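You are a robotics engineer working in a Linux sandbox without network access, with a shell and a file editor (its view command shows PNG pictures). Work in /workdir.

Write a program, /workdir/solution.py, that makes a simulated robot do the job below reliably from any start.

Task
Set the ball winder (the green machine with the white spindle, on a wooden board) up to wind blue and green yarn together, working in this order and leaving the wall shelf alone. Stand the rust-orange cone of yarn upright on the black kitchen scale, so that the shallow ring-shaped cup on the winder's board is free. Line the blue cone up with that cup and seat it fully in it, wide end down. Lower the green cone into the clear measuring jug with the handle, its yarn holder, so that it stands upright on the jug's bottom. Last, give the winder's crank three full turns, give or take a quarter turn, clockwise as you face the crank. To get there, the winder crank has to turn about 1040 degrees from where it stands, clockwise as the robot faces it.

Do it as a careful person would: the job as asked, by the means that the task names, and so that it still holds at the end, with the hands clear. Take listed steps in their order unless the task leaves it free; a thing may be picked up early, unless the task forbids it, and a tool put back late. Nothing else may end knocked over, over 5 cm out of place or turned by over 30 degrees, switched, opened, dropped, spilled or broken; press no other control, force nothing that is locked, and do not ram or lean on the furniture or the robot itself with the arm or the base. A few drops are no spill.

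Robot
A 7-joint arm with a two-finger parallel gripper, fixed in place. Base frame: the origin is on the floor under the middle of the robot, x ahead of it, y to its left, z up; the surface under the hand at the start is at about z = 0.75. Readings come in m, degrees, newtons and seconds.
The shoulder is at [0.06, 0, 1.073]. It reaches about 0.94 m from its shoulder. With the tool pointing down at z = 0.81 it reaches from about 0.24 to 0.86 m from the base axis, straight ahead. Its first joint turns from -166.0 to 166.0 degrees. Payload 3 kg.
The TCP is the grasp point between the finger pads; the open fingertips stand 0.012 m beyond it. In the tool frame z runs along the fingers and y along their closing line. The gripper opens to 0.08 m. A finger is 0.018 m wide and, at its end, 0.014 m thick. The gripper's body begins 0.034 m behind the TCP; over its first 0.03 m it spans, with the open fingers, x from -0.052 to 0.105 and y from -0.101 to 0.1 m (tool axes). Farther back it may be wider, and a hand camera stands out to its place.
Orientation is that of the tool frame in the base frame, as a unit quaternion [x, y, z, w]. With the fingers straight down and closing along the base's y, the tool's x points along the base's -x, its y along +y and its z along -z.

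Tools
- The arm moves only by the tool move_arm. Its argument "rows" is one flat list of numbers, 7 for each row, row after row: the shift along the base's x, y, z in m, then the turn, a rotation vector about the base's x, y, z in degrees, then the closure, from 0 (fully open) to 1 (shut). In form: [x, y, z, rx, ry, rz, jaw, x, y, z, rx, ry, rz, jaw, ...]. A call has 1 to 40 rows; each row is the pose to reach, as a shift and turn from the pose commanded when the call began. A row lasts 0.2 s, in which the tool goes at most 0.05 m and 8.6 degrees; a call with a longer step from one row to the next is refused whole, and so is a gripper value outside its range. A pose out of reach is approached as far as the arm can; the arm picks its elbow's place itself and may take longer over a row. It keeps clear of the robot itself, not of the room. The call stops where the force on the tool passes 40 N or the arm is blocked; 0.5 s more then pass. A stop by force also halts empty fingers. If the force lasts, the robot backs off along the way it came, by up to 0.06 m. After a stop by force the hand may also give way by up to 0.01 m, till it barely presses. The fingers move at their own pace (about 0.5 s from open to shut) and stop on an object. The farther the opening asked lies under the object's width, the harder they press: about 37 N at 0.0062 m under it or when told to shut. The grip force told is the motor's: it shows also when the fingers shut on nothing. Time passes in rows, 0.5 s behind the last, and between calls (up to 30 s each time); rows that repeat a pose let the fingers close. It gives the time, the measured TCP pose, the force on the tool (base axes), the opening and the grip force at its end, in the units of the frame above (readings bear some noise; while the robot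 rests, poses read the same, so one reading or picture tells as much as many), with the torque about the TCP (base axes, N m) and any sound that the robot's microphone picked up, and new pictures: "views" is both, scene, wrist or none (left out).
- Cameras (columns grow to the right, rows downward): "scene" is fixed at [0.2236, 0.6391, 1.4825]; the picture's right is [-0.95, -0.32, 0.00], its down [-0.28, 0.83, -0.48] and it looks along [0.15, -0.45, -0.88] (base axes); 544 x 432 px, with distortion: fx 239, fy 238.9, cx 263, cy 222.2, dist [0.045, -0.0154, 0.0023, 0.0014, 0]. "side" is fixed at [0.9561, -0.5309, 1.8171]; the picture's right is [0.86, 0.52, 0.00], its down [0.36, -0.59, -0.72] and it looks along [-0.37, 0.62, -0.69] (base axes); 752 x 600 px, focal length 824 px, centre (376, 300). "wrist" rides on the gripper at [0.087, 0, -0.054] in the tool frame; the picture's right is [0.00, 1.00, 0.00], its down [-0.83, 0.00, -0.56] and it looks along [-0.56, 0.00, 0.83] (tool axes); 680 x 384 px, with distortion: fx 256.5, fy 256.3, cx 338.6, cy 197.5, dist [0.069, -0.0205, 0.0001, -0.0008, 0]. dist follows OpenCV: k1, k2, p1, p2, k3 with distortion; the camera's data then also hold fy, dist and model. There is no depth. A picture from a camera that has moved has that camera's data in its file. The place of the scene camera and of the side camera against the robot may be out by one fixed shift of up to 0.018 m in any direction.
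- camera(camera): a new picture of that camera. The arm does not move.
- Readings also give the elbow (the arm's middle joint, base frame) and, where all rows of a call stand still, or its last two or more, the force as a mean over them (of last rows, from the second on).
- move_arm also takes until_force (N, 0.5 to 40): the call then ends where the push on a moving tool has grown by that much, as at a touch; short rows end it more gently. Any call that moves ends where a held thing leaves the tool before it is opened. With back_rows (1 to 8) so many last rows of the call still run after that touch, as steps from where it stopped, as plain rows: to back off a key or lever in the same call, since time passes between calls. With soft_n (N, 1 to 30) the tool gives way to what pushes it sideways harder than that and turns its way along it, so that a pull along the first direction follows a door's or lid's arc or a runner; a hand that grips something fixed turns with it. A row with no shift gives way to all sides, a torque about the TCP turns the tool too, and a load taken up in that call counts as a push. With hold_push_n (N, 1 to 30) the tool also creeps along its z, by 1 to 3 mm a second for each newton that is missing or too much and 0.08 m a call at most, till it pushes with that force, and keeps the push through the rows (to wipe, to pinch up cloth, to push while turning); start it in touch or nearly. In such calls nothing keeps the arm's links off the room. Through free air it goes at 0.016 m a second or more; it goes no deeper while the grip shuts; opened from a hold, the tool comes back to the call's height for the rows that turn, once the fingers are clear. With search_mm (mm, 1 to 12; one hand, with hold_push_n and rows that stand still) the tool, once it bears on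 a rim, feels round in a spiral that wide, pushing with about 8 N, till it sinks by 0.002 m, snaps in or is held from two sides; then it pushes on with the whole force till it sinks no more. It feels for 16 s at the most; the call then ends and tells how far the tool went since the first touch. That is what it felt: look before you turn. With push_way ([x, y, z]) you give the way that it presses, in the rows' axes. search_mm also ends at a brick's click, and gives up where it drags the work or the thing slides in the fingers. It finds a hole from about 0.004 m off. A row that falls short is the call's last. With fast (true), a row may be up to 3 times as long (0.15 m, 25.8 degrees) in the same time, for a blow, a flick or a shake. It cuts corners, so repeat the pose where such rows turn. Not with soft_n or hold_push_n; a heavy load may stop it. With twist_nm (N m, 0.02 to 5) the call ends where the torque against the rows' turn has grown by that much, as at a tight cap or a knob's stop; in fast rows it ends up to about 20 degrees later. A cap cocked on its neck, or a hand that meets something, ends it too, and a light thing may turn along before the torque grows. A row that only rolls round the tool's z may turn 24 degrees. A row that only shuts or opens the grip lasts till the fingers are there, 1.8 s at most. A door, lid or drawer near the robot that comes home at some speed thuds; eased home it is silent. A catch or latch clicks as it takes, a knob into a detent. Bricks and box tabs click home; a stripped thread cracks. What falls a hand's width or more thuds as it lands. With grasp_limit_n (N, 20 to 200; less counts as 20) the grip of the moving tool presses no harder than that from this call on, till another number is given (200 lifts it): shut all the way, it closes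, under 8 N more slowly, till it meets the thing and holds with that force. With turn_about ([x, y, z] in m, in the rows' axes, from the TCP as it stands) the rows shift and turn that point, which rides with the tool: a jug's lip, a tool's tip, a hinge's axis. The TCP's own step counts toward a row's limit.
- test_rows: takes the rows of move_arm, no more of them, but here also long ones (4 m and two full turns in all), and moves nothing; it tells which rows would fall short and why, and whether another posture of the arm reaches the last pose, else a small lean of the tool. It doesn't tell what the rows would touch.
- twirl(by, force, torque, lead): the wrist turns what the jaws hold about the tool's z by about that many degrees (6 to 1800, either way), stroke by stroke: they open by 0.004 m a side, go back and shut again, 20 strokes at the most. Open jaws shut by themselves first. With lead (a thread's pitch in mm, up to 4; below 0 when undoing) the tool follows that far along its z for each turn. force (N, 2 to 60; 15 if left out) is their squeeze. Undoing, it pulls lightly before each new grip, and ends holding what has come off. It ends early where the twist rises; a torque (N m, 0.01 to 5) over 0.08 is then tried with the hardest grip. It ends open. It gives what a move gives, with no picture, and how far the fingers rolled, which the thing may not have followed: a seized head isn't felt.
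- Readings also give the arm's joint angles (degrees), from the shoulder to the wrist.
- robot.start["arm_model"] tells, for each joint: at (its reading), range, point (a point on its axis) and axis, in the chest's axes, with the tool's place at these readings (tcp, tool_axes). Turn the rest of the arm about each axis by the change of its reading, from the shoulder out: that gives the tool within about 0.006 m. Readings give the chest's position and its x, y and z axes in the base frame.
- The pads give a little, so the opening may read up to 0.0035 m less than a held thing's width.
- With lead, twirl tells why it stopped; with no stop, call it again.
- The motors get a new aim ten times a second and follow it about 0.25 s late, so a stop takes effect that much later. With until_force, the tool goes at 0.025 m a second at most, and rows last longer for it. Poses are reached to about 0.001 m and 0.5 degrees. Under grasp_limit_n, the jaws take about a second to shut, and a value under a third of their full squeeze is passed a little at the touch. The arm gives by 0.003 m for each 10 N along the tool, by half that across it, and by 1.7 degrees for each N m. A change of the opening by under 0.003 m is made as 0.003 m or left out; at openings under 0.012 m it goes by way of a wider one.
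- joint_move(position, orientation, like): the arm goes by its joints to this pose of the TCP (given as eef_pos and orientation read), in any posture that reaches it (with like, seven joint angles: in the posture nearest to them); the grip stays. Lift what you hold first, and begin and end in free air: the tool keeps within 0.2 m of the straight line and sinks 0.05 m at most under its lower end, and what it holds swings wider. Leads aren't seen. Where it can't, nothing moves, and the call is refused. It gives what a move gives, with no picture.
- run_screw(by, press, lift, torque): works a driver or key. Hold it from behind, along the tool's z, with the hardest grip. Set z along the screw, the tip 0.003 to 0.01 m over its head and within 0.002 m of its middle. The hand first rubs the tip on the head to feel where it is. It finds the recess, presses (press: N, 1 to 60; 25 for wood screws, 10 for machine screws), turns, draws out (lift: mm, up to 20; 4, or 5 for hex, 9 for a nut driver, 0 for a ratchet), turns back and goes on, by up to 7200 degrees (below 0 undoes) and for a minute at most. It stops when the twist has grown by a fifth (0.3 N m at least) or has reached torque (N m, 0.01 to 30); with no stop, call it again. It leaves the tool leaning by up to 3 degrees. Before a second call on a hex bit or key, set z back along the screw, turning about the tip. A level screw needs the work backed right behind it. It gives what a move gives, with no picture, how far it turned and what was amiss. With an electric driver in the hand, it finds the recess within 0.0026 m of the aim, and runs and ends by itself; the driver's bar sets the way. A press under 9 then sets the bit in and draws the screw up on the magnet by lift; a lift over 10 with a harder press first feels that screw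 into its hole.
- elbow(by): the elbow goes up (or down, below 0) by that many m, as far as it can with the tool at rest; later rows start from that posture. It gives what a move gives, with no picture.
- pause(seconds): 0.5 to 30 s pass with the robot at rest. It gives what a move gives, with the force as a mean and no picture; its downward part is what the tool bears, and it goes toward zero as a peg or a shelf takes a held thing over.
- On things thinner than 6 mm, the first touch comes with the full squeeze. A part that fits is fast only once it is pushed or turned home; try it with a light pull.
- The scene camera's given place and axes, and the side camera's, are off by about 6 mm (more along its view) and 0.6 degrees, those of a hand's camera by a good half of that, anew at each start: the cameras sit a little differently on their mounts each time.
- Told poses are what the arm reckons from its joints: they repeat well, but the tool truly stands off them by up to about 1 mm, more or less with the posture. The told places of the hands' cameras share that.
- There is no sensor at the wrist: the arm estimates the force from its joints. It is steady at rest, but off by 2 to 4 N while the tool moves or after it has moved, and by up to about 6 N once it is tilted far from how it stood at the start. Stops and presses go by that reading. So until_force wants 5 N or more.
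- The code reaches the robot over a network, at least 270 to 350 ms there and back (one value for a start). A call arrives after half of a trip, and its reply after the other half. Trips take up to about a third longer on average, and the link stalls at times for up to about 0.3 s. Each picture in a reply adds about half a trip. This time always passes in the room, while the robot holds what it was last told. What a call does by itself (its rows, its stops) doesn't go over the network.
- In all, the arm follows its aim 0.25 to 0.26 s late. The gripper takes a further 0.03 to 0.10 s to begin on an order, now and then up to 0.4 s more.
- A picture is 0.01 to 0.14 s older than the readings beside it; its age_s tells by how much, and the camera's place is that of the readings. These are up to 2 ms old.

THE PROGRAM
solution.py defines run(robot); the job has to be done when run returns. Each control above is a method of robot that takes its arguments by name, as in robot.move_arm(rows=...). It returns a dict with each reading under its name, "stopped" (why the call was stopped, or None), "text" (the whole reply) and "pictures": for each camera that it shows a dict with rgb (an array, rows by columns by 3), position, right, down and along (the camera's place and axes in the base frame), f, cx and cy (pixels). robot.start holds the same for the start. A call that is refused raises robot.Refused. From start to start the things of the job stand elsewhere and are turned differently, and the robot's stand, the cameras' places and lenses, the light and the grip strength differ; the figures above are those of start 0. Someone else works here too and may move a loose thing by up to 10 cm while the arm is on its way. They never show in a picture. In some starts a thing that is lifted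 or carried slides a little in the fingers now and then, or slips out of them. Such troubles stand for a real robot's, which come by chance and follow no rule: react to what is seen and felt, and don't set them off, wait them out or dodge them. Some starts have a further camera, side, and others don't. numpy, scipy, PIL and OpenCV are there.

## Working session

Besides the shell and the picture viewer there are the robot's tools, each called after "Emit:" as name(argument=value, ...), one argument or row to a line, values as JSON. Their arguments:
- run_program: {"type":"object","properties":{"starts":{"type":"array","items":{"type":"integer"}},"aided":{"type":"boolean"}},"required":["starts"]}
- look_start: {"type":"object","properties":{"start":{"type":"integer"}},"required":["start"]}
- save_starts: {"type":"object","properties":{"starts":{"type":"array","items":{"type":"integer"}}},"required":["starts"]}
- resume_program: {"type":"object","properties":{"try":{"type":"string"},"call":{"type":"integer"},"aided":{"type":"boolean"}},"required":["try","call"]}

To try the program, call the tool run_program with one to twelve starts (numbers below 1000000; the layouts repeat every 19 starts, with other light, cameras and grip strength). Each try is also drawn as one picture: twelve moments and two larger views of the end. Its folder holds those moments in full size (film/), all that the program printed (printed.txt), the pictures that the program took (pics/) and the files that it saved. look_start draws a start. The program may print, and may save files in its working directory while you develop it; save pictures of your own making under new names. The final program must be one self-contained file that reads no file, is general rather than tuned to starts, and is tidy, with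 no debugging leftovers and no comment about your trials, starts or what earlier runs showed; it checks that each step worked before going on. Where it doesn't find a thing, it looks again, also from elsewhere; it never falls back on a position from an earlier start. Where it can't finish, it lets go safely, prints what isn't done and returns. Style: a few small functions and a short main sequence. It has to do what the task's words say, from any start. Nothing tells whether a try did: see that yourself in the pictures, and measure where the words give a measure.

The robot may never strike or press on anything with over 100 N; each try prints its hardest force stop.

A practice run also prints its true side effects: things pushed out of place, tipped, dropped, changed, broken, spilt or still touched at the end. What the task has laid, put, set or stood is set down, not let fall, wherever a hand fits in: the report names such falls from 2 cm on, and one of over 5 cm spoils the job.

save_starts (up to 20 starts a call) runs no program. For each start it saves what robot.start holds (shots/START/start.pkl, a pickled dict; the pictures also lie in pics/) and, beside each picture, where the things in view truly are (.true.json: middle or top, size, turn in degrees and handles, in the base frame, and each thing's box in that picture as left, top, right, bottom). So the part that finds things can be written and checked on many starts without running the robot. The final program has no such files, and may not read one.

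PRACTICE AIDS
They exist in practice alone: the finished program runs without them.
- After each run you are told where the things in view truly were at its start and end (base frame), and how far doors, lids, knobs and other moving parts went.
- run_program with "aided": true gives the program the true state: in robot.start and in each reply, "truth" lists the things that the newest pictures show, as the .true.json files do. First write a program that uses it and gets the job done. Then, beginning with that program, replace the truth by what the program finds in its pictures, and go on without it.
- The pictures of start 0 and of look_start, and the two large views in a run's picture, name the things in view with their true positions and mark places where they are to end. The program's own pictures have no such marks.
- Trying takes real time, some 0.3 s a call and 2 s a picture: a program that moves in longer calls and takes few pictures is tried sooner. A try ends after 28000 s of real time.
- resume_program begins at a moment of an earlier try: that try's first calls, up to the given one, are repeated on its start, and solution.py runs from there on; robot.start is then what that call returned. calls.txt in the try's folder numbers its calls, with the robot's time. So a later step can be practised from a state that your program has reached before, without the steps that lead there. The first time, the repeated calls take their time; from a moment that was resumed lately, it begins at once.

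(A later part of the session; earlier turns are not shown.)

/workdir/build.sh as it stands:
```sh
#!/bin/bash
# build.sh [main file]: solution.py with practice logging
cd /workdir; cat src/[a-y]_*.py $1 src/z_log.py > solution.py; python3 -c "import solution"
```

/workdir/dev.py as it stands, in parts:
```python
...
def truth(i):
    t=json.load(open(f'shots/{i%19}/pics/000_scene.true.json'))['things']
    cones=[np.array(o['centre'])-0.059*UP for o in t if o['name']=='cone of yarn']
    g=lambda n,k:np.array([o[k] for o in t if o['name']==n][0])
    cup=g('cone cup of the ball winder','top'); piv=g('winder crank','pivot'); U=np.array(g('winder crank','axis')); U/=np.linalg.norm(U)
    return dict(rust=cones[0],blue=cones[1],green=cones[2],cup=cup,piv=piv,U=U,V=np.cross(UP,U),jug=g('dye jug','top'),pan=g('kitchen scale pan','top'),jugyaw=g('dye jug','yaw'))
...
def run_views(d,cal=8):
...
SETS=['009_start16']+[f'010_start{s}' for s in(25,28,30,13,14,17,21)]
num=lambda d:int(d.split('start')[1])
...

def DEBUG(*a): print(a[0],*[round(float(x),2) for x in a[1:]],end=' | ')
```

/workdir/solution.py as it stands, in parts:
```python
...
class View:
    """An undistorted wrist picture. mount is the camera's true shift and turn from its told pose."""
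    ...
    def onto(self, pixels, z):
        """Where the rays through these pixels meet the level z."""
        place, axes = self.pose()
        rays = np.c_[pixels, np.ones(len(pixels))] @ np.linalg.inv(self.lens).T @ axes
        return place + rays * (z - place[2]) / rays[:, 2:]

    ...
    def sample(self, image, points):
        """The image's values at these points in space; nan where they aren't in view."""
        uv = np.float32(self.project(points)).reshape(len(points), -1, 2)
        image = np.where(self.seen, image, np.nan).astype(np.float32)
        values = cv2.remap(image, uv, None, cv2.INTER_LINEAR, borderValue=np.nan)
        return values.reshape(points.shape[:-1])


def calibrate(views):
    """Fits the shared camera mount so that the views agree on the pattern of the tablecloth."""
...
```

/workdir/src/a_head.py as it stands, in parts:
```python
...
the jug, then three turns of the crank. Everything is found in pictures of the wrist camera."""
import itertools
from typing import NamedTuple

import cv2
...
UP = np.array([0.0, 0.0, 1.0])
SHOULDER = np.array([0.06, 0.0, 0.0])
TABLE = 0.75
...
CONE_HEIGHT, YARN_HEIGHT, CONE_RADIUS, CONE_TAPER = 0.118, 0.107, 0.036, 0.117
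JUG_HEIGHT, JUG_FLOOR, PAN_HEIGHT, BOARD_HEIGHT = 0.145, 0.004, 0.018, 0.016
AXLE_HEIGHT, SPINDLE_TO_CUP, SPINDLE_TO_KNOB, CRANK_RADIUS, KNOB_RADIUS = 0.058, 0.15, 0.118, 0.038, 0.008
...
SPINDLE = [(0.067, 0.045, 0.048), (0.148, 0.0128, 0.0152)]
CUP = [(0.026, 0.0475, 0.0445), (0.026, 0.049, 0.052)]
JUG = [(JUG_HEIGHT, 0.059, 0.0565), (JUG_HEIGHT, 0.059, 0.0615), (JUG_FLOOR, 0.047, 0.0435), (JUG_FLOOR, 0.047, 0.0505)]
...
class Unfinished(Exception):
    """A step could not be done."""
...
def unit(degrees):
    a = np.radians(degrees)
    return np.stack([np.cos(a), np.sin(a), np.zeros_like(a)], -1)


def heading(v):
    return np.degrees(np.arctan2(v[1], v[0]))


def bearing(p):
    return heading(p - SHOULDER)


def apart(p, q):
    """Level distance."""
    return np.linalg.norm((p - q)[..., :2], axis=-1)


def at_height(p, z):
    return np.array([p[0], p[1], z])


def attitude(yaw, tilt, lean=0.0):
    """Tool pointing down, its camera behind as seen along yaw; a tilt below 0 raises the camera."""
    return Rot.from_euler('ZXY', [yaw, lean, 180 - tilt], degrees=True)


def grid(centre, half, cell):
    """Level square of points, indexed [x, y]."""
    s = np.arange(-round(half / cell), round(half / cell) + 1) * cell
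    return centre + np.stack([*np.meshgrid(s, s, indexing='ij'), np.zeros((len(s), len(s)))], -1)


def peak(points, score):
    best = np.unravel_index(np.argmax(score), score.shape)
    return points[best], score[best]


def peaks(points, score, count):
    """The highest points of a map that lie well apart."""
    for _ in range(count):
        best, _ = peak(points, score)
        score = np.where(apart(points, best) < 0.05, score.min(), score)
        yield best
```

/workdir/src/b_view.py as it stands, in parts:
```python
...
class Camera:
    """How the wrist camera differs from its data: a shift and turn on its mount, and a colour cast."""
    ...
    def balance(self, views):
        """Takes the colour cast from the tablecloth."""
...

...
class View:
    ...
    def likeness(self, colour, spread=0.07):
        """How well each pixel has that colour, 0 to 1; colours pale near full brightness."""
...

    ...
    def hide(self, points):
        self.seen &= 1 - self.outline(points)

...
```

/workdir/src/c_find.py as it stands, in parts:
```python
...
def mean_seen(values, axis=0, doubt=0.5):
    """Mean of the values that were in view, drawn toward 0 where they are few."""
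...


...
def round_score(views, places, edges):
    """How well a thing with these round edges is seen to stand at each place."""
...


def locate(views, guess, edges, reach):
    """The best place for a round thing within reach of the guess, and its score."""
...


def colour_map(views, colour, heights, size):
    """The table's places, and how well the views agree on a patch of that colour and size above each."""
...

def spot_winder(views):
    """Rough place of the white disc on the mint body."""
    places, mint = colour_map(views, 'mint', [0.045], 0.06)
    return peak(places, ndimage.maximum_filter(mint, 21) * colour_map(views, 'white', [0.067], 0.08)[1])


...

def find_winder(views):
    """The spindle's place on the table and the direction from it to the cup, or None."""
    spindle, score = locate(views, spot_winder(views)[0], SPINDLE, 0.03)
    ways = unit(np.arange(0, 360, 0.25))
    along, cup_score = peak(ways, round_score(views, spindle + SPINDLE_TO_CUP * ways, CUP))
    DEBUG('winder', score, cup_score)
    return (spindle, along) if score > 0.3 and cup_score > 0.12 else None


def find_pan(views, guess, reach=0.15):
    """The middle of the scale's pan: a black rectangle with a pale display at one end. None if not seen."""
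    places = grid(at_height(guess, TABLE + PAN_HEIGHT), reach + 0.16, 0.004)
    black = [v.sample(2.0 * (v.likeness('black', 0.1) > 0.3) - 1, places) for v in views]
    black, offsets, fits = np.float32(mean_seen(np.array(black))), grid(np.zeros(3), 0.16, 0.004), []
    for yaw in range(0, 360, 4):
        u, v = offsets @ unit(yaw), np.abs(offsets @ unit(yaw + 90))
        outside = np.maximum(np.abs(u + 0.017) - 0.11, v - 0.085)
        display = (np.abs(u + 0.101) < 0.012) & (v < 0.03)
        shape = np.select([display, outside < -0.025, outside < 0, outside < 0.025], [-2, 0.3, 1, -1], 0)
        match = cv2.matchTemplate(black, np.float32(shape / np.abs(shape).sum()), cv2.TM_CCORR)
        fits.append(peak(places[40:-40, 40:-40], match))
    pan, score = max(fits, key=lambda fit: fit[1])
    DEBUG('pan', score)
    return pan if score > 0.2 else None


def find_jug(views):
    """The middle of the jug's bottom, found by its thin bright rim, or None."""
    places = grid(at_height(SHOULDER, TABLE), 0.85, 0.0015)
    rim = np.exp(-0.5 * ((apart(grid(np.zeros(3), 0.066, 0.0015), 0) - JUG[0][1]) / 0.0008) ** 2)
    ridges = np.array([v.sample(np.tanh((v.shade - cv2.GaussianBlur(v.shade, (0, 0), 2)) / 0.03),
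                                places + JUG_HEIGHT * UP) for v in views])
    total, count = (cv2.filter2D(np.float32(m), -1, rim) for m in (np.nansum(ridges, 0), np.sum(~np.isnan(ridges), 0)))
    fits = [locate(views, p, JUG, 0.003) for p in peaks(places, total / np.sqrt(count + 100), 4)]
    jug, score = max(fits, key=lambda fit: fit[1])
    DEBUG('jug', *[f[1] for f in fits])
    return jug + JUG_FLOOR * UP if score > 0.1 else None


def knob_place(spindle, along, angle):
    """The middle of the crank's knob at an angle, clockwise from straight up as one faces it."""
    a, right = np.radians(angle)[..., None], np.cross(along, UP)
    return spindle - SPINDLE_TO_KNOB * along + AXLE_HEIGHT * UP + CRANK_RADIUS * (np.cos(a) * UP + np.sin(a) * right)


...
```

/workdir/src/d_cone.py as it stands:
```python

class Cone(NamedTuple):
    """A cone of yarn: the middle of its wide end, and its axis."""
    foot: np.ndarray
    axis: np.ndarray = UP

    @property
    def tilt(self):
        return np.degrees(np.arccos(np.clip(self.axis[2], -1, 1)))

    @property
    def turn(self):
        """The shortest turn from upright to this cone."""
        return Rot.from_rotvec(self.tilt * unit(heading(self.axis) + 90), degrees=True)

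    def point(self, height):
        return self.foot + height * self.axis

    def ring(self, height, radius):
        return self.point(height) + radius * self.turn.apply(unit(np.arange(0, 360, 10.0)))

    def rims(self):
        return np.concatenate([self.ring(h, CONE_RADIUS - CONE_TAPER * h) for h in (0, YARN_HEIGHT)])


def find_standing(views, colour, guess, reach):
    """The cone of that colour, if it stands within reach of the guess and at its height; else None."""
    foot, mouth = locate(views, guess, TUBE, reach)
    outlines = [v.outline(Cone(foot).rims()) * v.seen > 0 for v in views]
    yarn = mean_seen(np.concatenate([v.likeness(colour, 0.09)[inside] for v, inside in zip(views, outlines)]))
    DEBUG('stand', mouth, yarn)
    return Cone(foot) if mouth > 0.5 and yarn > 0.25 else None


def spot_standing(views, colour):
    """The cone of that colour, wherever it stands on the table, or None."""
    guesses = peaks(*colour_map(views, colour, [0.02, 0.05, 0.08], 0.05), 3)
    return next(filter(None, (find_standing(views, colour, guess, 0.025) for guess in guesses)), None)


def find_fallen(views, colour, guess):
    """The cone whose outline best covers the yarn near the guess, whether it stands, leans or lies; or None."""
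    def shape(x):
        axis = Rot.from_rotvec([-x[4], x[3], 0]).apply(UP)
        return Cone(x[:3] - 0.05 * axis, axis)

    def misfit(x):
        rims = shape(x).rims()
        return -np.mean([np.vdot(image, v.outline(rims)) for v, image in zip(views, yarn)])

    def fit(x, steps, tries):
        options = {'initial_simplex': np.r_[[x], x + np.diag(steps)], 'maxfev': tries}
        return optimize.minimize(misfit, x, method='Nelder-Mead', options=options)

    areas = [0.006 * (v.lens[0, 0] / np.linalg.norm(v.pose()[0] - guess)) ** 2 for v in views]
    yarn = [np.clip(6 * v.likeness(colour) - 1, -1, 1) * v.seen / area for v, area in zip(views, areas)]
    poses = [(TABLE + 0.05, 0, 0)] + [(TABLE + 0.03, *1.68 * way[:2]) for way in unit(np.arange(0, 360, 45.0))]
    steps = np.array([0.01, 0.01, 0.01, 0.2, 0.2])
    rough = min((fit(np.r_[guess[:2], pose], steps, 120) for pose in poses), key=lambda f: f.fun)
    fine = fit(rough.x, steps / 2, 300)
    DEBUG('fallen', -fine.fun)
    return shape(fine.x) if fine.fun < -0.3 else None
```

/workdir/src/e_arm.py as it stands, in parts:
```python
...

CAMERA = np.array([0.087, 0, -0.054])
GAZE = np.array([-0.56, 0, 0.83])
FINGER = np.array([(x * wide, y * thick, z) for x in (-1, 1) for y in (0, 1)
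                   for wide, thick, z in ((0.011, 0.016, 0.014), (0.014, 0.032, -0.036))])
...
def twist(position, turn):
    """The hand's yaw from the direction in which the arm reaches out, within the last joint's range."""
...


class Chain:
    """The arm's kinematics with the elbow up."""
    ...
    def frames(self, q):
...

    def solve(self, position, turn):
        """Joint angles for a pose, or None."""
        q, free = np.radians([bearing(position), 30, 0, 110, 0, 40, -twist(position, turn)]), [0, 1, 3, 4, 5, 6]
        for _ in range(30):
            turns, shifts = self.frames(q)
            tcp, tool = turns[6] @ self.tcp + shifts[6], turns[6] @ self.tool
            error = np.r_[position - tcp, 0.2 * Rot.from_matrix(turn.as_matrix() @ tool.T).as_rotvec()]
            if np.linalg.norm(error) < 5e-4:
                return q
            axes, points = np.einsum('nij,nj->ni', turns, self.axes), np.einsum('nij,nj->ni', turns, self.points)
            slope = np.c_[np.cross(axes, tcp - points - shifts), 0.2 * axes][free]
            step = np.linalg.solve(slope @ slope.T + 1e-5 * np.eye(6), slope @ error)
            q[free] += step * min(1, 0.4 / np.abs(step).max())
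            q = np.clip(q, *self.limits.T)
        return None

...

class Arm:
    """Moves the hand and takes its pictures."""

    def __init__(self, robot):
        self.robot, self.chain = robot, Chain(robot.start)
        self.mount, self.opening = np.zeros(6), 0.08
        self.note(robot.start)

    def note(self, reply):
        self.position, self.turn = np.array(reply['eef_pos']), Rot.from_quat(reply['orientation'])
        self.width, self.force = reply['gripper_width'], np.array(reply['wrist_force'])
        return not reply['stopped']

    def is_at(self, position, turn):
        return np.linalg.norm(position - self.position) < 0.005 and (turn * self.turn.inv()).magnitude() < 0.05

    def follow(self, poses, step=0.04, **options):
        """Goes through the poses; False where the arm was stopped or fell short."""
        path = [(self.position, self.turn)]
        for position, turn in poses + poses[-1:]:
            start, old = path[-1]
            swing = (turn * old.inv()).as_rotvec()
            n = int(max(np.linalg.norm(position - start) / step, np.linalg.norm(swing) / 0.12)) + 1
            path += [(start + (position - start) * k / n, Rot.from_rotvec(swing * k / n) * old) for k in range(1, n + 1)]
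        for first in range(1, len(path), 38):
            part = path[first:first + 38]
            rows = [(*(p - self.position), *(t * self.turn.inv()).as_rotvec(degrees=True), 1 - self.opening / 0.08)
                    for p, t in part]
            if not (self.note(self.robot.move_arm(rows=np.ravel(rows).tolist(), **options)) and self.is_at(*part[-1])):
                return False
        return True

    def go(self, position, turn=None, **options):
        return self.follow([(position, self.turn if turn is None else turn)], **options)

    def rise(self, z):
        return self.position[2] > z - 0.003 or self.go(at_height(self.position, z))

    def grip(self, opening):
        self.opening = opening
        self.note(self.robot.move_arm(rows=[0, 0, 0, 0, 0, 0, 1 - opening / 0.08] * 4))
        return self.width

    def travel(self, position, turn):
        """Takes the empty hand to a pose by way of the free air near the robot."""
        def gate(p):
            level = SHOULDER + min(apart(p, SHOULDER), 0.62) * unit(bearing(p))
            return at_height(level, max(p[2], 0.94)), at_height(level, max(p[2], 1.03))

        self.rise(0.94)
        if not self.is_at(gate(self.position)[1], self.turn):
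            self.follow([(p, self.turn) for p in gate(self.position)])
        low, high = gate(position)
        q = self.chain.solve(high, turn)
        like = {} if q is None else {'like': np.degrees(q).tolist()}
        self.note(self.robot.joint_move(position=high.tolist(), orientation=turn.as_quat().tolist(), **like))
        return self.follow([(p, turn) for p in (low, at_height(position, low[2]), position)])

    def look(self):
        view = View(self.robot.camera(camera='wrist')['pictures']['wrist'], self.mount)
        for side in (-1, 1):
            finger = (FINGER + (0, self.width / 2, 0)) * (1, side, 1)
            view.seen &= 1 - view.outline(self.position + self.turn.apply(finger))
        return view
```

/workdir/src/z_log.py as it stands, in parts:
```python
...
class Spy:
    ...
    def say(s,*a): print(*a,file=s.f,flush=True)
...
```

```bash
cd /workdir; python3 - <<'E'
s=open('src/c_find.py').read()
a=s.index('def spot_winder'); b=s.index('def knob_place')
s=s[:a]+'''def find_winder(views):
    """The winder, by its white disc on a mint body and the cup behind it; or None."""
    places, mint = colour_map(views, 'mint', [0.045], 0.06)
    guess, _ = peak(places, ndimage.maximum_filter(mint, 21) * colour_map(views, 'white', [0.067], 0.08)[1])
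    spindle, score = locate(views, guess, SPINDLE, 0.03)
    ways = unit(np.arange(0, 360, 0.25))
    along, cup_score = peak(ways, round_score(views, spindle + SPINDLE_TO_CUP * ways + BOARD_HEIGHT * UP, CUP))
    DEBUG('winder', score, cup_score)
    return Winder(spindle, along) if score > 0.25 and cup_score > 0.06 else None


def find_cup(views, guess):
    """The middle of the cup's floor, or None."""
    cup, score = locate(views, guess, CUP, 0.012)
    DEBUG('cup', score)
    return cup if score > 0.1 else None


def spot_pan(views):
    return peaks(*colour_map(views, 'black', [PAN_HEIGHT], 0.15), 2)


def find_pan(views, guess):
    """The middle of the scale's pan, a black rectangle with a pale display at one end; or None."""
    places, offsets, fits = grid(at_height(guess, TABLE + PAN_HEIGHT), 0.3, 0.004), grid(np.zeros(3), 0.16, 0.004), []
    black = [v.sample(2.0 * (v.likeness('black', 0.1) > 0.3) - 1, places) for v in views]
    black = np.float32(mean_seen(np.array(black), doubt=0.01))
    for yaw in range(0, 360, 4):
        u, v = offsets @ unit(yaw), np.abs(offsets @ unit(yaw + 90))
        outside = np.maximum(np.abs(u + 0.017) - 0.11, v - 0.085)
        display = (np.abs(u + 0.101) < 0.012) & (v < 0.03)
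        shape = np.select([display, outside < -0.025, outside < 0, outside < 0.025], [-2, 0.3, 1, -1], 0)
        match = cv2.matchTemplate(black, np.float32(shape / np.abs(shape).sum()), cv2.TM_CCORR)
        fits.append(peak(places[40:-40, 40:-40], match))
    pan, score = max(fits, key=lambda fit: fit[1])
    DEBUG('pan', score)
    return pan if score > 0.35 else None


def spot_jug(views, centre=SHOULDER, reach=0.85):
    """Likely places of the clear jug, by its thin bright rim."""
    places = grid(at_height(centre, TABLE), reach, 0.0015)
    rim = np.exp(-0.5 * ((apart(grid(np.zeros(3), 0.066, 0.0015), 0) - JUG[0][1]) / 0.0008) ** 2)
    ridges = np.array([v.sample(np.tanh((v.shade - cv2.GaussianBlur(v.shade, (0, 0), 2)) / 0.03),
                                places + JUG_HEIGHT * UP) for v in views])
    total, count = (cv2.filter2D(np.float32(m), -1, rim) for m in (np.nansum(ridges, 0), np.sum(~np.isnan(ridges), 0)))
    return peaks(places, total / np.sqrt(count + 100), 3)


def find_jug(views, guess):
    """The middle of the jug's bottom, or None."""
    fits = [locate(views, place, JUG, 0.003) for place in spot_jug(views, guess, 0.18)]
    jug, score = max(fits, key=lambda fit: fit[1])
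    DEBUG('jug', *[f[1] for f in fits])
    return jug + JUG_FLOOR * UP if score > (0.1 if len(views) > 3 else 0.18) else None


def find_knob(views, winder):
    """The crank's angle, from the outline of its wooden knob against the cloth; or None."""
    angles = np.arange(0, 360, 1.0)
    inner, outer = (winder.knob(angles)[:, None] + np.array(
        [winder.offset(u, side * wide) for side in (-1, 1) for u in np.linspace(-0.012, 0.012, 7)]
        + [winder.offset(-long, v) for v in np.linspace(-0.004, 0.004, 4)])
        for wide, long in ((0.005, 0.012), (0.0105, 0.022)))
    images = [v.likeness('wood', 0.12) for v in views]
    score = mean_seen(np.hstack([v.sample(wood, inner) - v.sample(wood, outer) for v, wood in zip(views, images)]), 1)
    angle, best = peak(angles, score)
    DEBUG('knob', angle, best, score[np.abs((angles - angle + 180) % 360 - 180) > 20].max())
    return angle if best > 0.3 else None

'''
open('src/c_find.py','w').write(s)

s=open('src/d_cone.py').read()
a=s.index('class Cone'); b=s.index('def find_standing')
cone=s[a:b]
s='''
'''+s[b:]
a=s.index('def spot_standing'); b=s.index('def find_fallen')
s=s[:a]+s[b:]
s=s.replace("mouth > 0.5 and","mouth > 0.4 and")
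s=s.replace('''    areas = [''','''    places, patch = colour_map(views, colour, [0.03], 0.06)
    guess, _ = peak(places, patch * (apart(places, guess) < 0.2))
    areas = [''')
s='''
def spot_cone(views, colour):
    return peaks(*colour_map(views, colour, [0.02, 0.05, 0.08], 0.05), 3)

'''+s+'''

def find_cone(views, guess, colour):
    """The cone near the guess. One view finds it standing; it takes three to tell any other pose."""
    cone = find_standing(views, colour, guess, 0.12 if len(views) == 1 else 0.03)
    return cone or (find_fallen(views, colour, guess) if len(views) == 3 else None)

'''
open('src/d_cone.py','w').write(s)

s=open('src/a_head.py').read()
s=s.replace("CUP = [(0.026, 0.0475, 0.0445), (0.026, 0.049, 0.052)]","CUP = [(0.01, 0.0475, 0.0445), (0.01, 0.049, 0.052)]")
s=s.replace("import itertools\n","import itertools\nfrom functools import partial\n").replace("import NamedTuple","import Callable, NamedTuple")
s=s.replace('''def grid(''','''def between(start, end, step=0.04):
    """The poses on the straight way from one pose to another, a row's length apart."""
    shift, swing = end[0] - start[0], (end[1] * start[1].inv()).as_rotvec()
    n = int(max(np.linalg.norm(shift) / step, np.linalg.norm(swing) / 0.12)) + 1
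    return [(start[0] + shift * k / n, Rot.from_rotvec(swing * k / n) * start[1]) for k in range(1, n + 1)]


def grid(''')
s=s+'\n'+cone+'''class Winder(NamedTuple):
    """The winder: its spindle's place on the table, and the direction from there to the cup."""
    spindle: np.ndarray
    along: np.ndarray

    def offset(self, back, left, up=0.0):
        return back * self.along + left * np.cross(UP, self.along) + up * UP

    def point(self, back, left, up=0.0):
        return self.spindle + self.offset(back, left, up)

    def knob(self, angle):
        """The middle of the crank's knob at an angle, clockwise from straight up as one faces it."""
        a = np.radians(angle)[..., None]
        return self.point(-SPINDLE_TO_KNOB, -CRANK_RADIUS * np.sin(a), AXLE_HEIGHT + CRANK_RADIUS * np.cos(a))

'''
open('src/a_head.py','w').write(s)

s=open('src/e_arm.py').read()
s=s[:s.index('class Arm')]
s=s.replace('''    def solve(self''','''    def pose(self, q):
        turns, shifts = self.frames(q)
        return turns[6] @ self.tcp + shifts[6], Rot.from_matrix(turns[6] @ self.tool)

    def solve(self''')
s+='''class Arm:
    """Moves the hand and takes its pictures."""

    def __init__(self, robot):
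        self.robot, self.chain, self.camera, self.opening = robot, Chain(robot.start), Camera(), OPEN
        self.note(robot.start)

    def note(self, reply):
        self.position, self.turn = np.array(reply['eef_pos']), Rot.from_quat(reply['orientation'])
        self.width, self.joints = reply['gripper_width'], np.radians(reply['joint angles'])
        return not reply['stopped']

    @property
    def pose(self):
        return self.position, self.turn

    @property
    def holding(self):
        return self.opening == 0 and self.width > 0.015

    def is_at(self, position, turn):
        return np.linalg.norm(position - self.position) < 0.005 and (turn * self.turn.inv()).magnitude() < 0.05

    def follow(self, poses, step=0.04, **options):
        """Goes through the poses; False where the arm was stopped or fell short."""
        path = [pose for leg in zip([self.pose] + poses, poses + poses[-1:]) for pose in between(*leg, step)]
        for first in range(0, len(path), 38):
            part = path[first:first + 38]
            rows = [(*(p - self.position), *(t * self.turn.inv()).as_rotvec(degrees=True), 1 - self.opening / OPEN)
                    for p, t in part]
            if not self.note(self.robot.move_arm(rows=np.ravel(rows).tolist(), **options)):
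                return False
            if np.linalg.norm(part[-1][0] - self.position) > 0.008:
                return False
        return self.is_at(*poses[-1])

    def go(self, position, **options):
        return self.follow([(position, self.turn)], **options)

    def rise(self, z):
        return self.position[2] > z - 0.003 or self.go(at_height(self.position, z), until_force=25)

    def grip(self, opening):
        if opening != self.opening:
            self.opening = opening
            self.note(self.robot.move_arm(rows=[0, 0, 0, 0, 0, 0, 1 - opening / OPEN] * 4))

    def swing(self, position, turn):
        """Goes to a pose in free air by the joints, a quarter turn at a time."""
        goal = self.chain.solve(position, turn)
        if goal is None:
            return False
        way = np.linspace(self.joints, goal, int(np.abs(goal - self.joints).max() / (np.pi / 2)) + 2)[1:]
        for q in way:
            p, t = (position, turn) if np.allclose(q, goal) else self.chain.pose(q)
            p = at_height(p, max(p[2], HIGH))
            try:
                if not self.note(self.robot.joint_move(position=p.tolist(), orientation=t.as_quat().tolist(),
                                                       like=np.degrees(q).tolist())):
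                    return False
            except self.robot.Refused:
                self.follow([(p, t)])
        return self.is_at(position, turn)

    def travel(self, position, turn):
        """Takes the hand to a pose by way of the free air near the robot, in front of the shelf."""
        def way_out(p):
            near = SHOULDER + min(apart(p, SHOULDER), 0.6) * unit(bearing(p))
            return [at_height(p, max(p[2], LOW)), at_height(near, max(p[2], LOW)), at_height(near, max(p[2], HIGH))]

        out, back = way_out(self.position), way_out(position)[::-1] + [position]
        return ((self.is_at(out[-1], self.turn) or self.follow([(p, self.turn) for p in out]))
                and self.swing(back[0], turn)
                and (self.is_at(position, turn) or self.follow([(p, turn) for p in back[1:]])))

    def look(self):
        view = View(self.robot.camera(camera='wrist')['pictures']['wrist'], self.camera)
        for side in (-1, 1):
            view.hide(self.position + self.turn.apply((FINGER + (0, self.width / 2, 0)) * (1, side, 1)))
        return view

'''
s=s.replace('''CAMERA = np.array([0.087, 0, -0.054])
GAZE = np.array([-0.56, 0, 0.83])
''','''OPEN = 0.08
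LOW, HIGH = TABLE + 0.19, TABLE + 0.29  # the hand passes over all things at LOW, and swings freely at HIGH
CAMERA = np.array([0.087, 0, -0.054])
GAZE = np.array([-0.56, 0, 0.83])
''')
open('src/e_arm.py','w').write(s)
E
cat > src/f_room.py <<'E'

# ---------------------------------------------------------------- keeping clear of things

CELL = 0.005
# Radius and height of the round posts that stand for tall things; the winder's also have their place on it.
POSTS = {'jug': (0.1, JUG_HEIGHT), **dict.fromkeys(('rust cone', 'blue cone', 'green cone'), (0.03, CONE_HEIGHT))}
WINDER_POSTS = [((0, 0), 0.05, 0.07), ((-0.116, 0), 0.045, 0.105), ((0.067, -0.055), 0.012, 0.137), ((0, 0), 0.016, 0.15)]
SHELF_FRONT, SHELF_UNDERSIDE = 0.034, TABLE + 0.45


def flat_parts(view, views):
    """Mask of what lies flat on the table, for there the view agrees with one from elsewhere."""
    def spread(a, b):
        return cv2.blur(a * b, (11, 11)) - cv2.blur(a, (11, 11)) * cv2.blur(b, (11, 11))

    table = view.onto(np.indices(view.seen.shape).reshape(2, -1).T[:, ::-1]).reshape(*view.seen.shape, 3)
    others = [v for v in views if apart(v.told[0], view.told[0]) > 0.1]
    own, *rest = (np.nan_to_num(v.sample(cv2.GaussianBlur(v.shade, (0, 0), 1) - 5, table)) for v in [view] + others)
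    agreement = [spread(own, b) / np.sqrt((spread(own, own) + 1e-4) * (spread(b, b) + 1e-4)) for b in rest]
    return cv2.erode(np.float32(np.max(agreement, 0) > 0.85), np.ones((3, 3)))


class Room:
    """Where the things were last seen, and how high all else may stand."""

    def __init__(self, chain, views, winder, places):
        self.chain, self.winder, self.places = chain, winder, places
        self.cells = grid(at_height(SHOULDER, TABLE), 1.05, CELL)
        self.ground, flat = np.full(self.cells.shape[:2], TABLE), [flat_parts(v, views) for v in views]
        for height in np.arange(0.005, 0.08, 0.01):
            seen_through = np.nansum([v.sample(f, self.cells + height * UP) for v, f in zip(views, flat)], 0) > 0.5
            self.ground[~seen_through] = TABLE + height + 0.01
        for name, radius, height in (('blue cone', 0.07, 0), ('green cone', 0.07, 0), ('scale', 0.13, PAN_HEIGHT)):
            self.ground[apart(self.cells, places[name]) < radius] = TABLE + height
        back, left = ((self.cells - winder.spindle) @ winder.offset(*way) for way in ((1, 0), (0, 1)))
        self.ground[(np.abs(back - 0.06) < 0.165) & (np.abs(left) < 0.09)] = TABLE + BOARD_HEIGHT + 0.01
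        for place, radius, height in WINDER_POSTS:
            self.ground[apart(self.cells, winder.point(*place)) < radius] = TABLE + height

    def heights(self, *without):
        heights = self.ground.copy()
        for name in POSTS.keys() - without:
            (radius, height), place = POSTS[name], self.places[name]
            heights = np.maximum(heights, (place[2] + height) * (apart(self.cells, place) < radius))
        return heights

    def under(self, heights, points):
        index = np.int32(np.round((points - self.cells[0, 0]) / CELL)).clip(0, len(heights) - 1)
        return heights[index[..., 0], index[..., 1]]

    def margin(self, heights, pose):
        """How far the arm stays from things, from the shelf and from its joints' ends at a pose."""
        balls = self.chain.balls(*pose)
        if balls is None:
            return -1.0
        centres, radii, play = balls
        around = grid(np.zeros(3), 0.08, CELL).reshape(-1, 3)
        above = centres[:, 2:] - self.under(heights, centres[:, None] + around)
        things = np.hypot(apart(around, 0), np.maximum(above, 0)).min(1)
        shelf = np.hypot(np.maximum(SHELF_FRONT - (centres - self.winder.spindle) @ self.winder.along, 0),
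                         np.maximum(SHELF_UNDERSIDE - centres[:, 2], 0))
        return min(np.min(np.minimum(things, shelf) - radii), 0.2 * play - 0.01)

    def choose(self, options, heights, poses=lambda option: [option], enough=0.02):
        """The first option whose poses leave enough margin, or else the one that leaves most."""
        rated = []
        for option in options:
            rated.append((min(self.margin(heights, pose) for pose in poses(option)), option))
            if rated[-1][0] >= enough:
                break
        DEBUG('margin', max(r[0] for r in rated) * 1000, len(rated))
        return max(rated, key=lambda r: r[0])[1]

    def route(self, heights, start, end):
        """The way for a carried cone's foot: low, and over bare table where it can."""
        floor = cv2.dilate(heights, cv2.getStructuringElement(cv2.MORPH_ELLIPSE, (23, 23)))
        share, left = np.linspace(0, 1, int(apart(start, end) / 0.025) + 2), unit(heading(end - start) + 90)
        bends = np.array(list(itertools.product(*(np.arange(-n, n + 1) * 0.02 for n in (12, 6, 3, 2)))))
        aside = bends @ np.sin(np.pi * np.outer([1, 2, 3, 4], share))
        ways = start + np.outer(share, end - start) + aside[..., None] * left
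        reach = apart(ways, SHOULDER)
        toll = (1 + 50 * (self.under(np.maximum(floor, ndimage.gaussian_filter(floor, 4)), ways) - TABLE)
                + 10 * np.maximum(reach - 0.65, 0) + 200 * np.maximum(0.36 - reach, 0))
        way = ways[np.argmin(np.sum(toll[:, 1:] * apart(ways[:, 1:], ways[:, :-1]), 1))]
        way[:, 2] = ndimage.maximum_filter(self.under(floor, way), 3) + 0.022
        return way

    def bare_places(self, heights):
        """Places on the bare table within easy reach, the roomiest first."""
        room = ndimage.distance_transform_edt(heights <= TABLE)
        return peaks(self.cells, room * (np.abs(apart(self.cells, SHOULDER) - 0.52) < 0.1), 4)

E
cat > src/g_job.py <<'E'

# ---------------------------------------------------------------- looking for things

class Thing(NamedTuple):
    """spot gives its likely places in views of the whole table, find its exact place near a guess."""
    name: str
    spot: Callable
    find: Callable


SCALE = Thing('scale', spot_pan, find_pan)
MEASURING_JUG = Thing('jug', spot_jug, find_jug)
WINDER_CUP = Thing('cup', lambda views: [w.cup for w in [find_winder(views)] if w], find_cup)
CONES = {colour: Thing(f'{colour} cone', partial(spot_cone, colour=colour), partial(find_cone, colour=colour))
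         for colour in ('rust', 'blue', 'green')}


def place_of(found):
    return found.foot if isinstance(found, Cone) else found


def spotted(thing, views):
    """A thing's place in views of the whole table, or None."""
    found = (thing.find(views, guess) for guess in thing.spot(views))
    return next((place_of(f) for f in found if f is not None), None)


def sweep(arm, ways, radius, height, yaw, tilt):
    """Pictures from an arc round the robot."""
    poses = [(at_height(SHOULDER + radius * unit(way), height), attitude(way + yaw, tilt)) for way in ways]
    return [arm.look() for pose in poses if arm.travel(*pose)]


def overview(arm, middle, again):
    """Pictures of the whole table; each further time from other places, and wider."""
    ways = middle + np.arange(-70 - 17 * again, 71 + 35 * again, 35)
    return sweep(arm, ways[np.abs(ways) < 155], 0.32 + 0.05 * again, TABLE + 0.4 - 0.03 * again, 0, -8)


def survey(arm):
    """Finds all things of the job and maps the table."""
    middle, views = bearing(arm.position), []
    for again in range(3):
        views += overview(arm, middle, again)
        arm.camera.balance(views)
        winder, pan = find_winder(views), spotted(SCALE, views)
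        ends = [middle + 30 if pan is None else bearing(pan), bearing(winder.spindle) if winder else middle - 30]
        views += sweep(arm, np.linspace(*ends, 3), 0.55, TABLE + 0.32 - 0.015 * again, 180, -45)
        arm.camera.calibrate(views)
        winder = find_winder(views)
        places = {t.name: spotted(t, views) for t in (SCALE, MEASURING_JUG, CONES['blue'], CONES['green'])}
        missing = [name for name, place in {'winder': winder, **places}.items() if place is None]
        if not missing:
            return Room(arm.chain, views, winder, {**places, 'cup': winder.cup, 'rust cone': winder.cup})
    raise Unfinished('not found: ' + ', '.join(missing))


def move_to(arm, room, pose):
    """Takes the empty hand straight to a pose where that way is free, else round by the robot."""
    heights = room.heights()
    if all(p[2] > LOW - 0.05 and room.margin(heights, (p, t)) > 0.012 for p, t in between(arm.pose, pose)):
        return arm.follow([pose]) or arm.travel(*pose)
    return arm.travel(*pose)


def look_down(arm, room, place):
    """A picture from above a place."""
    turns = [attitude(bearing(place) + yaw, tilt) for tilt in (-34, -45, -20) for yaw in (180, 0, 135, 90, -90)]
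    poses = [(at_height(place - turn.apply(CAMERA + 0.3 * GAZE), z), turn)
             for turn in turns for z in (LOW + 0.07, LOW + 0.04, LOW + 0.01)]
    arm.grip(OPEN)
    move_to(arm, room, room.choose(poses, room.heights(), enough=0.015))
    return arm.look()


def seek(arm, room, thing):
    """Looks for a thing from up to three sides: where it was last seen, then wherever it may be."""
    guesses, sweeps = [room.places[thing.name]], 0
    for _ in range(8):
        if not guesses:
            guesses, sweeps = list(thing.spot(overview(arm, bearing(room.places[thing.name]), sweeps % 2))), sweeps + 1
            continue
        guess, views = guesses.pop(0), []
        for aside in (0, 0.12 * unit(bearing(guess) + 120), 0.12 * unit(bearing(guess) - 120)):
            views.append(look_down(arm, room, guess + aside))
            found = thing.find(views, guess)
            if found is not None and apart(place_of(found), guess) < 0.08:
                room.places[thing.name] = place_of(found)
                return found
            if found is not None:
                guesses.insert(0, place_of(found))
                break
    raise Unfinished(f'the {thing.name} is not to be seen')


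# ---------------------------------------------------------------- moving a cone

class Grip(NamedTuple):
    """How a cone is held: how far above its foot, and the tool's tilt while the cone is upright."""
    height: float
    tilt: float

    def pose(self, foot, yaw):
        return foot + self.height * UP, attitude(bearing(foot) + yaw, self.tilt)


class Move(NamedTuple):
    """A cone and where it goes: how far off it may stand, its grip, the hand's best yaw and opening there."""
    colour: str
    target: Thing
    tolerance: float
    grip: Grip
    yaw: float
    opening: float

    @property
    def cone(self):
        return CONES[self.colour]


SLANTED, UPRIGHT = Grip(0.092, -33), Grip(0.11, 0)
RIGHTING = [Grip(0.092, tilt) for tilt in (55, 65, 75, -70, -80)]


def yaws(best):
    return sorted(range(-100, 201, 10), key=lambda yaw: abs(yaw - best))


def choose_grasp(room, move, cone):
    """A grip and the hand's pose for it, with the fingers coming from above and closing level."""
    if cone.tilt < 35:
        grasps = [(move.grip, bearing(cone.foot) + yaw) for yaw in yaws(move.yaw)]
    else:
        grasps = [(grip, heading(cone.axis) + 180 * (grip.tilt < 0)) for grip in RIGHTING]
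    options = [(grip, cone.point(grip.height), cone.turn * attitude(yaw, grip.tilt)) for grip, yaw in grasps]
    return room.choose(options, room.heights(move.cone.name), lambda o: [(o[1] + z * UP, o[2]) for z in (0, 0.06)])


def pick(arm, room, move, cone):
    """Closes the hand on a cone, looking on the way down that it is still there. The grip, or None."""
    grip, place, turn = choose_grasp(room, move, cone)
    arrived = move_to(arm, room, (at_height(place, max(place[2] + 0.06, LOW - 0.04)), turn))
    arm.grip(move.opening if apart(cone.foot, room.places[move.target.name]) < move.tolerance else OPEN)
    for _ in range(2):
        if arrived and cone.axis is UP:
            cone = find_standing([arm.look()], move.colour, cone.foot, 0.012)
            arrived, place = cone is not None, cone.point(grip.height) if cone else place
        above = at_height(place, arm.position[2])
        arrived = arrived and (arm.is_at(place, turn) or arm.follow([(above, turn), (place, turn)], until_force=8))
    if arrived:
        arm.grip(0)
    return grip if arm.holding else None


def carry(arm, room, move, grip, place):
    """Carries the held cone low over the table to above a place."""
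    heights = room.heights(move.cone.name)
    way = room.route(heights, arm.position - grip.height * UP, place)
    ends = room.choose(yaws(move.yaw), room.heights(move.cone.name, 'jug' * (move.target.name == 'jug')),
                       lambda yaw: [grip.pose(foot, yaw) for foot in (place, way[-1])])
    poses = [room.choose([grip.pose(foot + lift * UP, yaw + change) for change in (0, 15, -15, 30, -30, 45, -45)
                          for lift in np.arange(0, 0.13, 0.02)], heights, enough=0.01)
             for foot, yaw in zip(way, np.linspace(twist(*arm.pose), ends, len(way)))]
    steps = np.abs(np.subtract.outer(range(len(way)), range(len(way))))
    levels = np.max([p[2] for p, _ in poses] - 0.03 * steps, 1)
    return arm.follow([(at_height(p, z), turn) for (p, turn), z in zip(poses, levels)], step=0.03)


def set_down(arm, grip, place, opening):
    """Lowers the held cone till it touches, and lets go if that was on the place's own level."""
    goal = place + grip.height * UP
    arm.follow([(at_height(goal, arm.position[2]), arm.turn), (goal - 0.01 * UP, arm.turn)], until_force=6)
    if not arm.holding or abs(arm.position[2] - goal[2]) > 0.006:
        return False
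    arm.grip(opening)
    return arm.go(arm.position + 0.06 * UP, until_force=10)


def deliver(arm, room, move):
    """Brings the held cone to its target, which is looked at once more before the cone goes down."""
    name = move.target.name
    for _ in range(3):
        if arm.holding and carry(arm, room, move, move.grip, room.places[name]):
            view = arm.look()
            view.hide(Cone(arm.position - move.grip.height * UP).rims())
            seen = move.target.find([view], room.places[name])
            if seen is None:
                return False
            moved, room.places[name] = apart(seen, room.places[name]) > 0.03, seen
            if not moved and set_down(arm, move.grip, seen, move.opening):
                return True
    return False


def put_aside(arm, room, move, grip):
    """Stands the held cone on the bare table."""
    heights = room.heights(move.cone.name)
    options = [(place, yaw) for place in room.bare_places(heights) for yaw in yaws(0)[::2]]
    place, yaw = room.choose(options, heights, lambda o: [grip.pose(at_height(o[0], z), o[1]) for z in (TABLE, LOW + 0.01)],
                             enough=0.012)
    if arm.rise(LOW) and arm.travel(*grip.pose(at_height(place, LOW + 0.01), yaw)):
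        set_down(arm, grip, place, OPEN)
    arm.grip(OPEN)


def move_cone(arm, room, move):
    """Sets a cone down on its target and sees that it stands there; starts over where that fails."""
    placed = False
    for _ in range(8):
        target, cone = seek(arm, room, move.target), seek(arm, room, move.cone)
        if placed and cone.tilt < 4 and np.linalg.norm(cone.foot - target) < move.tolerance:
            return
        grip = pick(arm, room, move, cone)
        placed = grip == move.grip and deliver(arm, room, move)
        if arm.holding:
            put_aside(arm, room, move, grip)
        if grip:
            room.places[move.cone.name] = room.places[move.target.name] if placed else at_height(arm.position, TABLE)
        arm.rise(LOW)
    raise Unfinished(f'the {move.cone.name} would not stand in its place')


# ---------------------------------------------------------------- the crank

CRANK_TURN, STROKE = 1056, 44


def see_crank(arm, room):
    """The crank's angle, as seen from both sides of it."""
    views = []
    for back, left in ((-0.12, 0.08), (-0.12, -0.08), (-0.07, 0), (-0.17, 0)):
        views.append(look_down(arm, room, room.winder.point(back, left)))
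        spindle, _ = locate(views, room.winder.spindle, SPINDLE, 0.004)
        winder = Winder(spindle, unit(heading(room.places['cup'] - spindle)))
        angle = find_knob(views, winder) if len(views) > 1 else None
        if angle is not None:
            room.winder = winder
            return angle
    raise Unfinished('the crank is not to be seen')


def on_knob(winder, angle, middle):
    """The hand's pose at an angle of a stroke. The knob rolls between the pads, and the hand rolls a little too."""
    rock = 8 * (angle - middle) / STROKE
    lean = np.radians(13 + rock)
    roll = -KNOB_RADIUS * np.radians(angle - middle - rock) * np.clip(2 * np.sin(np.radians(middle)), -1, 1)
    place = winder.knob(angle) - 0.007 * winder.along + (0.003 + roll) * winder.offset(0, -np.sin(lean), np.cos(lean))
    return place, attitude(heading(winder.along), 20, 13 + rock)


def wind(arm, room, angle, goal):
    """Turns the crank in short strokes with a fresh grip for each; returns the angle that it surely reached."""
    ends = np.linspace(angle, goal, int(np.ceil((goal - angle) / STROKE)) + 1)
    place, turn = on_knob(room.winder, angle, ends[:2].mean())
    if not move_to(arm, room, (at_height(place, LOW), turn)):
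        return angle
    for first, last in zip(ends, ends[1:]):
        poses = [on_knob(room.winder, a, (first + last) / 2) for a in np.linspace(first, last, 5)]
        arm.opening = 0.03 if first == ends[0] else 0.026
        if not arm.follow([arm.pose, poses[0]], until_force=10):
            break
        arm.opening = 0.0135
        if not arm.follow([poses[0]] + poses, until_force=25) or arm.width < 0.0145:
            break
        angle = last
    arm.grip(0.03)
    arm.rise(LOW)
    return angle


def turn_crank(arm, room):
    """Winds on till the pictures confirm the whole turn."""
    angle = see_crank(arm, room)
    goal = angle + CRANK_TURN
    for _ in range(8):
        reached = wind(arm, room, angle, goal)
        angle = reached + (see_crank(arm, room) - reached + 180) % 360 - 180
        if angle > goal - 25:
            return
    raise Unfinished(f'the crank is {goal - angle:.0f} degrees short')


# ---------------------------------------------------------------- the job

STEPS = {
    'rust cone onto the scale': partial(move_cone, move=Move('rust', SCALE, 0.04, SLANTED, 180, OPEN)),
    'blue cone into the cup': partial(move_cone, move=Move('blue', WINDER_CUP, 0.011, SLANTED, 180, OPEN)),
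    'green cone into the jug': partial(move_cone, move=Move('green', MEASURING_JUG, 0.014, UPRIGHT, 0, 0.054)),
    'three turns of the crank': turn_crank,
}


def run(robot):
    arm, left = Arm(robot), list(STEPS)
    try:
        room = survey(arm)
        for name, step in STEPS.items():
            step(arm, room)
            left.remove(name)
            print('done:', name)
    except (Unfinished, robot.Refused) as trouble:
        print(f'stopped, {trouble}; not done:', '; '.join(left))
E
python3 - <<'E'
s=open('/workdir/src/a_head.py').read()
s=s.replace('''    def knob(self''','''    @property
    def cup(self):
        return self.point(SPINDLE_TO_CUP, 0, BOARD_HEIGHT)

    def knob(self''')
open('/workdir/src/a_head.py','w').write(s)
s=open('/workdir/src/z_log.py').read()
s+='''def DEBUG(*a):
    SPY.say('        .',a[0],*[round(float(x),2) for x in a[1:]]) if a[0]!='margin' or a[1]<9.99 or inspect.stack()[2].function not in('<listcomp>','carry') else None
'''
open('/workdir/src/z_log.py','w').write(s)
E
python3 --version; ./build.sh; wc solution.py
cat > c11.py <<'E'
from dev import *
for d in SETS:
    V,L=run_views(d); S=truth(num(d)); sp=at_height(S['piv']+.061*S['U'],TABLE); t=time.time(); cam=V[0].camera
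    mm=lambda a,b: None if a is None else (np.array([S['U'],S['V']])@(a-b)*1000).round(1)
    m=cam.mount; cam.mount=0*m; print('\n',d)
    w=find_winder(V[:5]); p=spotted(SCALE,V[:5]); print('rough',w and mm(w[0],sp),mm(p,S['pan'])); cam.mount=m
    w=find_winder(V[:8]); print(mm(w[0],sp),mm(w.cup,S['cup']),end=' ')
    for T,k in((SCALE,'pan'),(MEASURING_JUG,'jug'),(CONES['blue'],'blue'),(CONES['green'],'green')): print(mm(spotted(T,V[:8]),S[k]),end=' ')
    print(round(time.time()-t))
E
python3 c11.py
```

```text
Python 3.13.15
  960  5471 45953 solution.py

 009_start16
winder 0.43 0.15 | pan 0.81 | rough [2.  1.3] [ 3. -5.]
winder 0.72 0.24 | [2.  0.5] [2.  1.2] pan 0.87 | [-0.  0.] jug 0.36 0.04 0.04 | [0.7 0.3] stand 0.9 0.74 | [ 1.3 -0.5] stand 0.93 0.81 | [ 1.5 -0.5] 5

 010_start25
winder 0.58 0.09 | pan 0.76 | rough [-8.5  1.3] [-12. -13.]
winder 0.69 0.12 | [-1.2  0.5] [-1.2  0.5] pan 0.84 | [-5. -6.] jug 0.15 0.03 0.03 | [-0.2  0.2] stand 0.93 0.69 | [-1.2  0.3] stand 0.93 0.66 | [-1.3 -0.2] 4

 010_start28
winder 0.68 0.08 | pan 0.72 | rough [-11.3  -3. ] [ -6.4 -10.6]
winder 0.71 0.2 | [-0.7 -0.5] [-0.4  0.1] pan 0.85 | [ 0.  -1.4] jug 0.01 0.01 0.01 | jug 0.25 0.02 0.05 | [ 0.  -0.7] stand 0.92 0.74 | [ 1.4 -1.1] stand 0.92 0.8 | [ 0.4 -0.4] 5

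 010_start30
winder 0.58 0.07 | pan 0.77 | rough [-11.5   9.2] [-11.3  -4.2]
winder 0.67 0.16 | [-1.4  1.2] [-1.1  1.9] pan 0.82 | [-2.8 -4.2] jug 0.22 0.05 0.04 | [0. 0.] stand 0.89 0.79 | [-0.7  0.7] stand 0.9 0.8 | [-1.6  0.5] 4

 010_start13
winder 0.49 0.12 | pan 0.77 | rough [-5.5  5. ] [-6.  3.]
winder 0.71 0.19 | [-0.8  0.2] [-0.8  1.6] pan 0.83 | [-1. -1.] jug 0.28 0.06 0.04 | [-0.7 -0.8] stand 0.9 0.69 | [-0.5 -0.8] stand 0.91 0.76 | [-1.2  0.3] 4

 010_start14
winder 0.64 0.07 | pan 0.82 | rough [-11.7   5.8] [-7.8 -0.7]
winder 0.72 0.2 | [-1.6  1.4] [-1.3  2.1] pan 0.86 | [-2.8 -2.8] jug 0.26 0.05 0.06 | [-0.5  0.5] stand 0.93 0.73 | [-1.1  0.4] stand 0.91 0.8 | [-1.4  0.7] 4

 010_start17
winder 0.61 0.13 | pan 0.75 | rough [-0.4 -4.4] [ 1.4 -5.7]
winder 0.7 0.24 | [-0.9  1.1] [-0.6  1.7] pan 0.8 | [-2.8 -1.4] jug 0.19 0.03 0.05 | [-0.4  1.4] stand 0.91 0.68 | [-1.1  1.4] stand 0.92 0.82 | [-0.5  1.9] 4

 010_start21
winder 0.53 0.1 | pan 0.79 | rough [-0.7  3.3] [-4.  2.]
winder 0.7 0.17 | [1. 1.] [1. 1.] pan 0.82 | [ 0. -1.] jug 0.18 0.03 0.04 | [1.5 2.5] stand 0.92 0.66 | [0.  1.5] stand 0.9 0.79 | [0.2 1.8] 5
```

```bash
cd /workdir; python3 - <<'E'
s=open('src/c_find.py').read()
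s=s.replace("BOARD_HEIGHT * UP, CUP))","BOARD_HEIGHT * UP, CUP + TUBE))")
open('src/c_find.py','w').write(s)
E
./build.sh
```

```text
(no output)
```

Emit:
run_program(
  starts=[10],
  aided=true,
)

```text
start 10: the program ran to its end; ended at 252 s after 102 calls; force stops 0; side effects: none; picture: runs/011_start10/film.png
truly, at the start (base frame, m): cone of yarn middle [0.885, -0.28, 0.825], turned -90.0 degrees; kitchen scale pan top [0.708, 0.28, 0.768], turned -90.0 degrees; cone of yarn middle [0.347, -0.055, 0.809], turned 167.0 degrees; cone cup of the ball winder top [0.885, -0.28, 0.766], turned -90.0 degrees; cone of yarn middle [0.376, 0.044, 0.809], turned 91.0 degrees; dye jug top [0.358, 0.262, 0.754], turned -99.0 degrees; winder crank middle [0.626, -0.299, 0.83], turned to 40.0 degrees (shut 0.0, open 360.0); measuring jug middle [0.356, 0.248, 0.822], turned -99.0 degrees; kitchen scale tare button middle [0.604, 0.225, 0.769], slid to -0.0 (shut 0.0, open 0.002); index card middle [0.615, 0.07, 0.75], turned -90.0 degrees; counter key middle [0.6, -0.168, 0.807], slid to -0.0 (shut 0.0, open 0.005); kitchen scale middle [0.69, 0.28, 0.759], turned -90.0 degrees; number wheel middle [0.596, -0.146, 0.777], turned to -0.0 degrees (shut 0.0, open 360.0); ink pad middle [0.76, 0.08, 0.758], turned -90.0 degrees; row counter middle [0.6, -0.15, 0.775], turned -90.0 degrees; sponge middle [0.37, 0.39, 0.766]
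truly, at the end (base frame, m): cone of yarn middle [0.878, -0.285, 0.825], turned -92.0 degrees; kitchen scale pan top [0.708, 0.28, 0.768], turned -90.0 degrees; cone of yarn middle [0.347, -0.055, 0.809], turned 167.0 degrees; cone cup of the ball winder top [0.885, -0.28, 0.766], turned -90.0 degrees; cone of yarn middle [0.376, 0.044, 0.809], turned 91.0 degrees; dye jug top [0.358, 0.262, 0.754], turned -99.0 degrees; winder crank middle [0.626, -0.299, 0.83], turned to 40.0 degrees (shut 0.0, open 360.0); winder spindle middle [0.735, -0.28, 0.838], turned to 200.0 degrees (shut 0.0, open 360.0); pen pot middle [0.95, -0.15, 0.799], turned -90.0 degrees; weaving comb middle [0.76, -0.14, 0.755], turned -90.0 degrees; water beaker middle [0.93, -0.06, 0.797], turned -90.0 degrees; rubber stamp middle [0.82, -0.04, 0.789], turned -90.0 degrees; yellow weft row middle [0.772, -0.51, 0.781], slid to 0.06 (shut 0.0, open 0.09); stirring stick middle [0.815, -0.153, 1.235], turned -90.0 degrees; lap loom middle [0.76, -0.51, 0.767], turned -90.0 degrees; tape measure middle [0.89, -0.3, 1.263], turned -90.0 degrees
truly, parts that move: winder crank turns from 0 (shut) to 360 (open) degrees: 40 at the start, 40 to 40 on the way, 40 at the end; kitchen scale tare button slides from 0 (shut) to 2 (open) mm: -0 at the start, -0 to -0 on the way, -0 at the end; counter key slides from 0 (shut) to 5 (open) mm: -0 at the start, -0 to -0 on the way, -0 at the end; number wheel turns from 0 (shut) to 360 (open) degrees: -0 at the start, -0 to -0 on the way, -0 at the end; winder spindle turns from 0 (shut) to 360 (open) degrees: 200 at the start, 200 to 200 on the way, 200 at the end; button box lid turns from 0 (shut) to 100 (open) degrees: -0 at the start, -0 to -0 on the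 way, -0 at the end; yellow weft row slides from 0 (shut) to 90 (open) mm: 60 at the start, 60 to 60 on the way, 60 at the end; carder feed roller turns from 0 (shut) to 360 (open) degrees: 0 at the start, 0 to 0 on the way, 0 at the end
stopped, the rust cone would not stand in its place; not done: rust cone onto the scale; blue cone into the cup; green cone into the jug; three turns of the crank
calls 102 pics 33 clock 251.7 cpu 20
```

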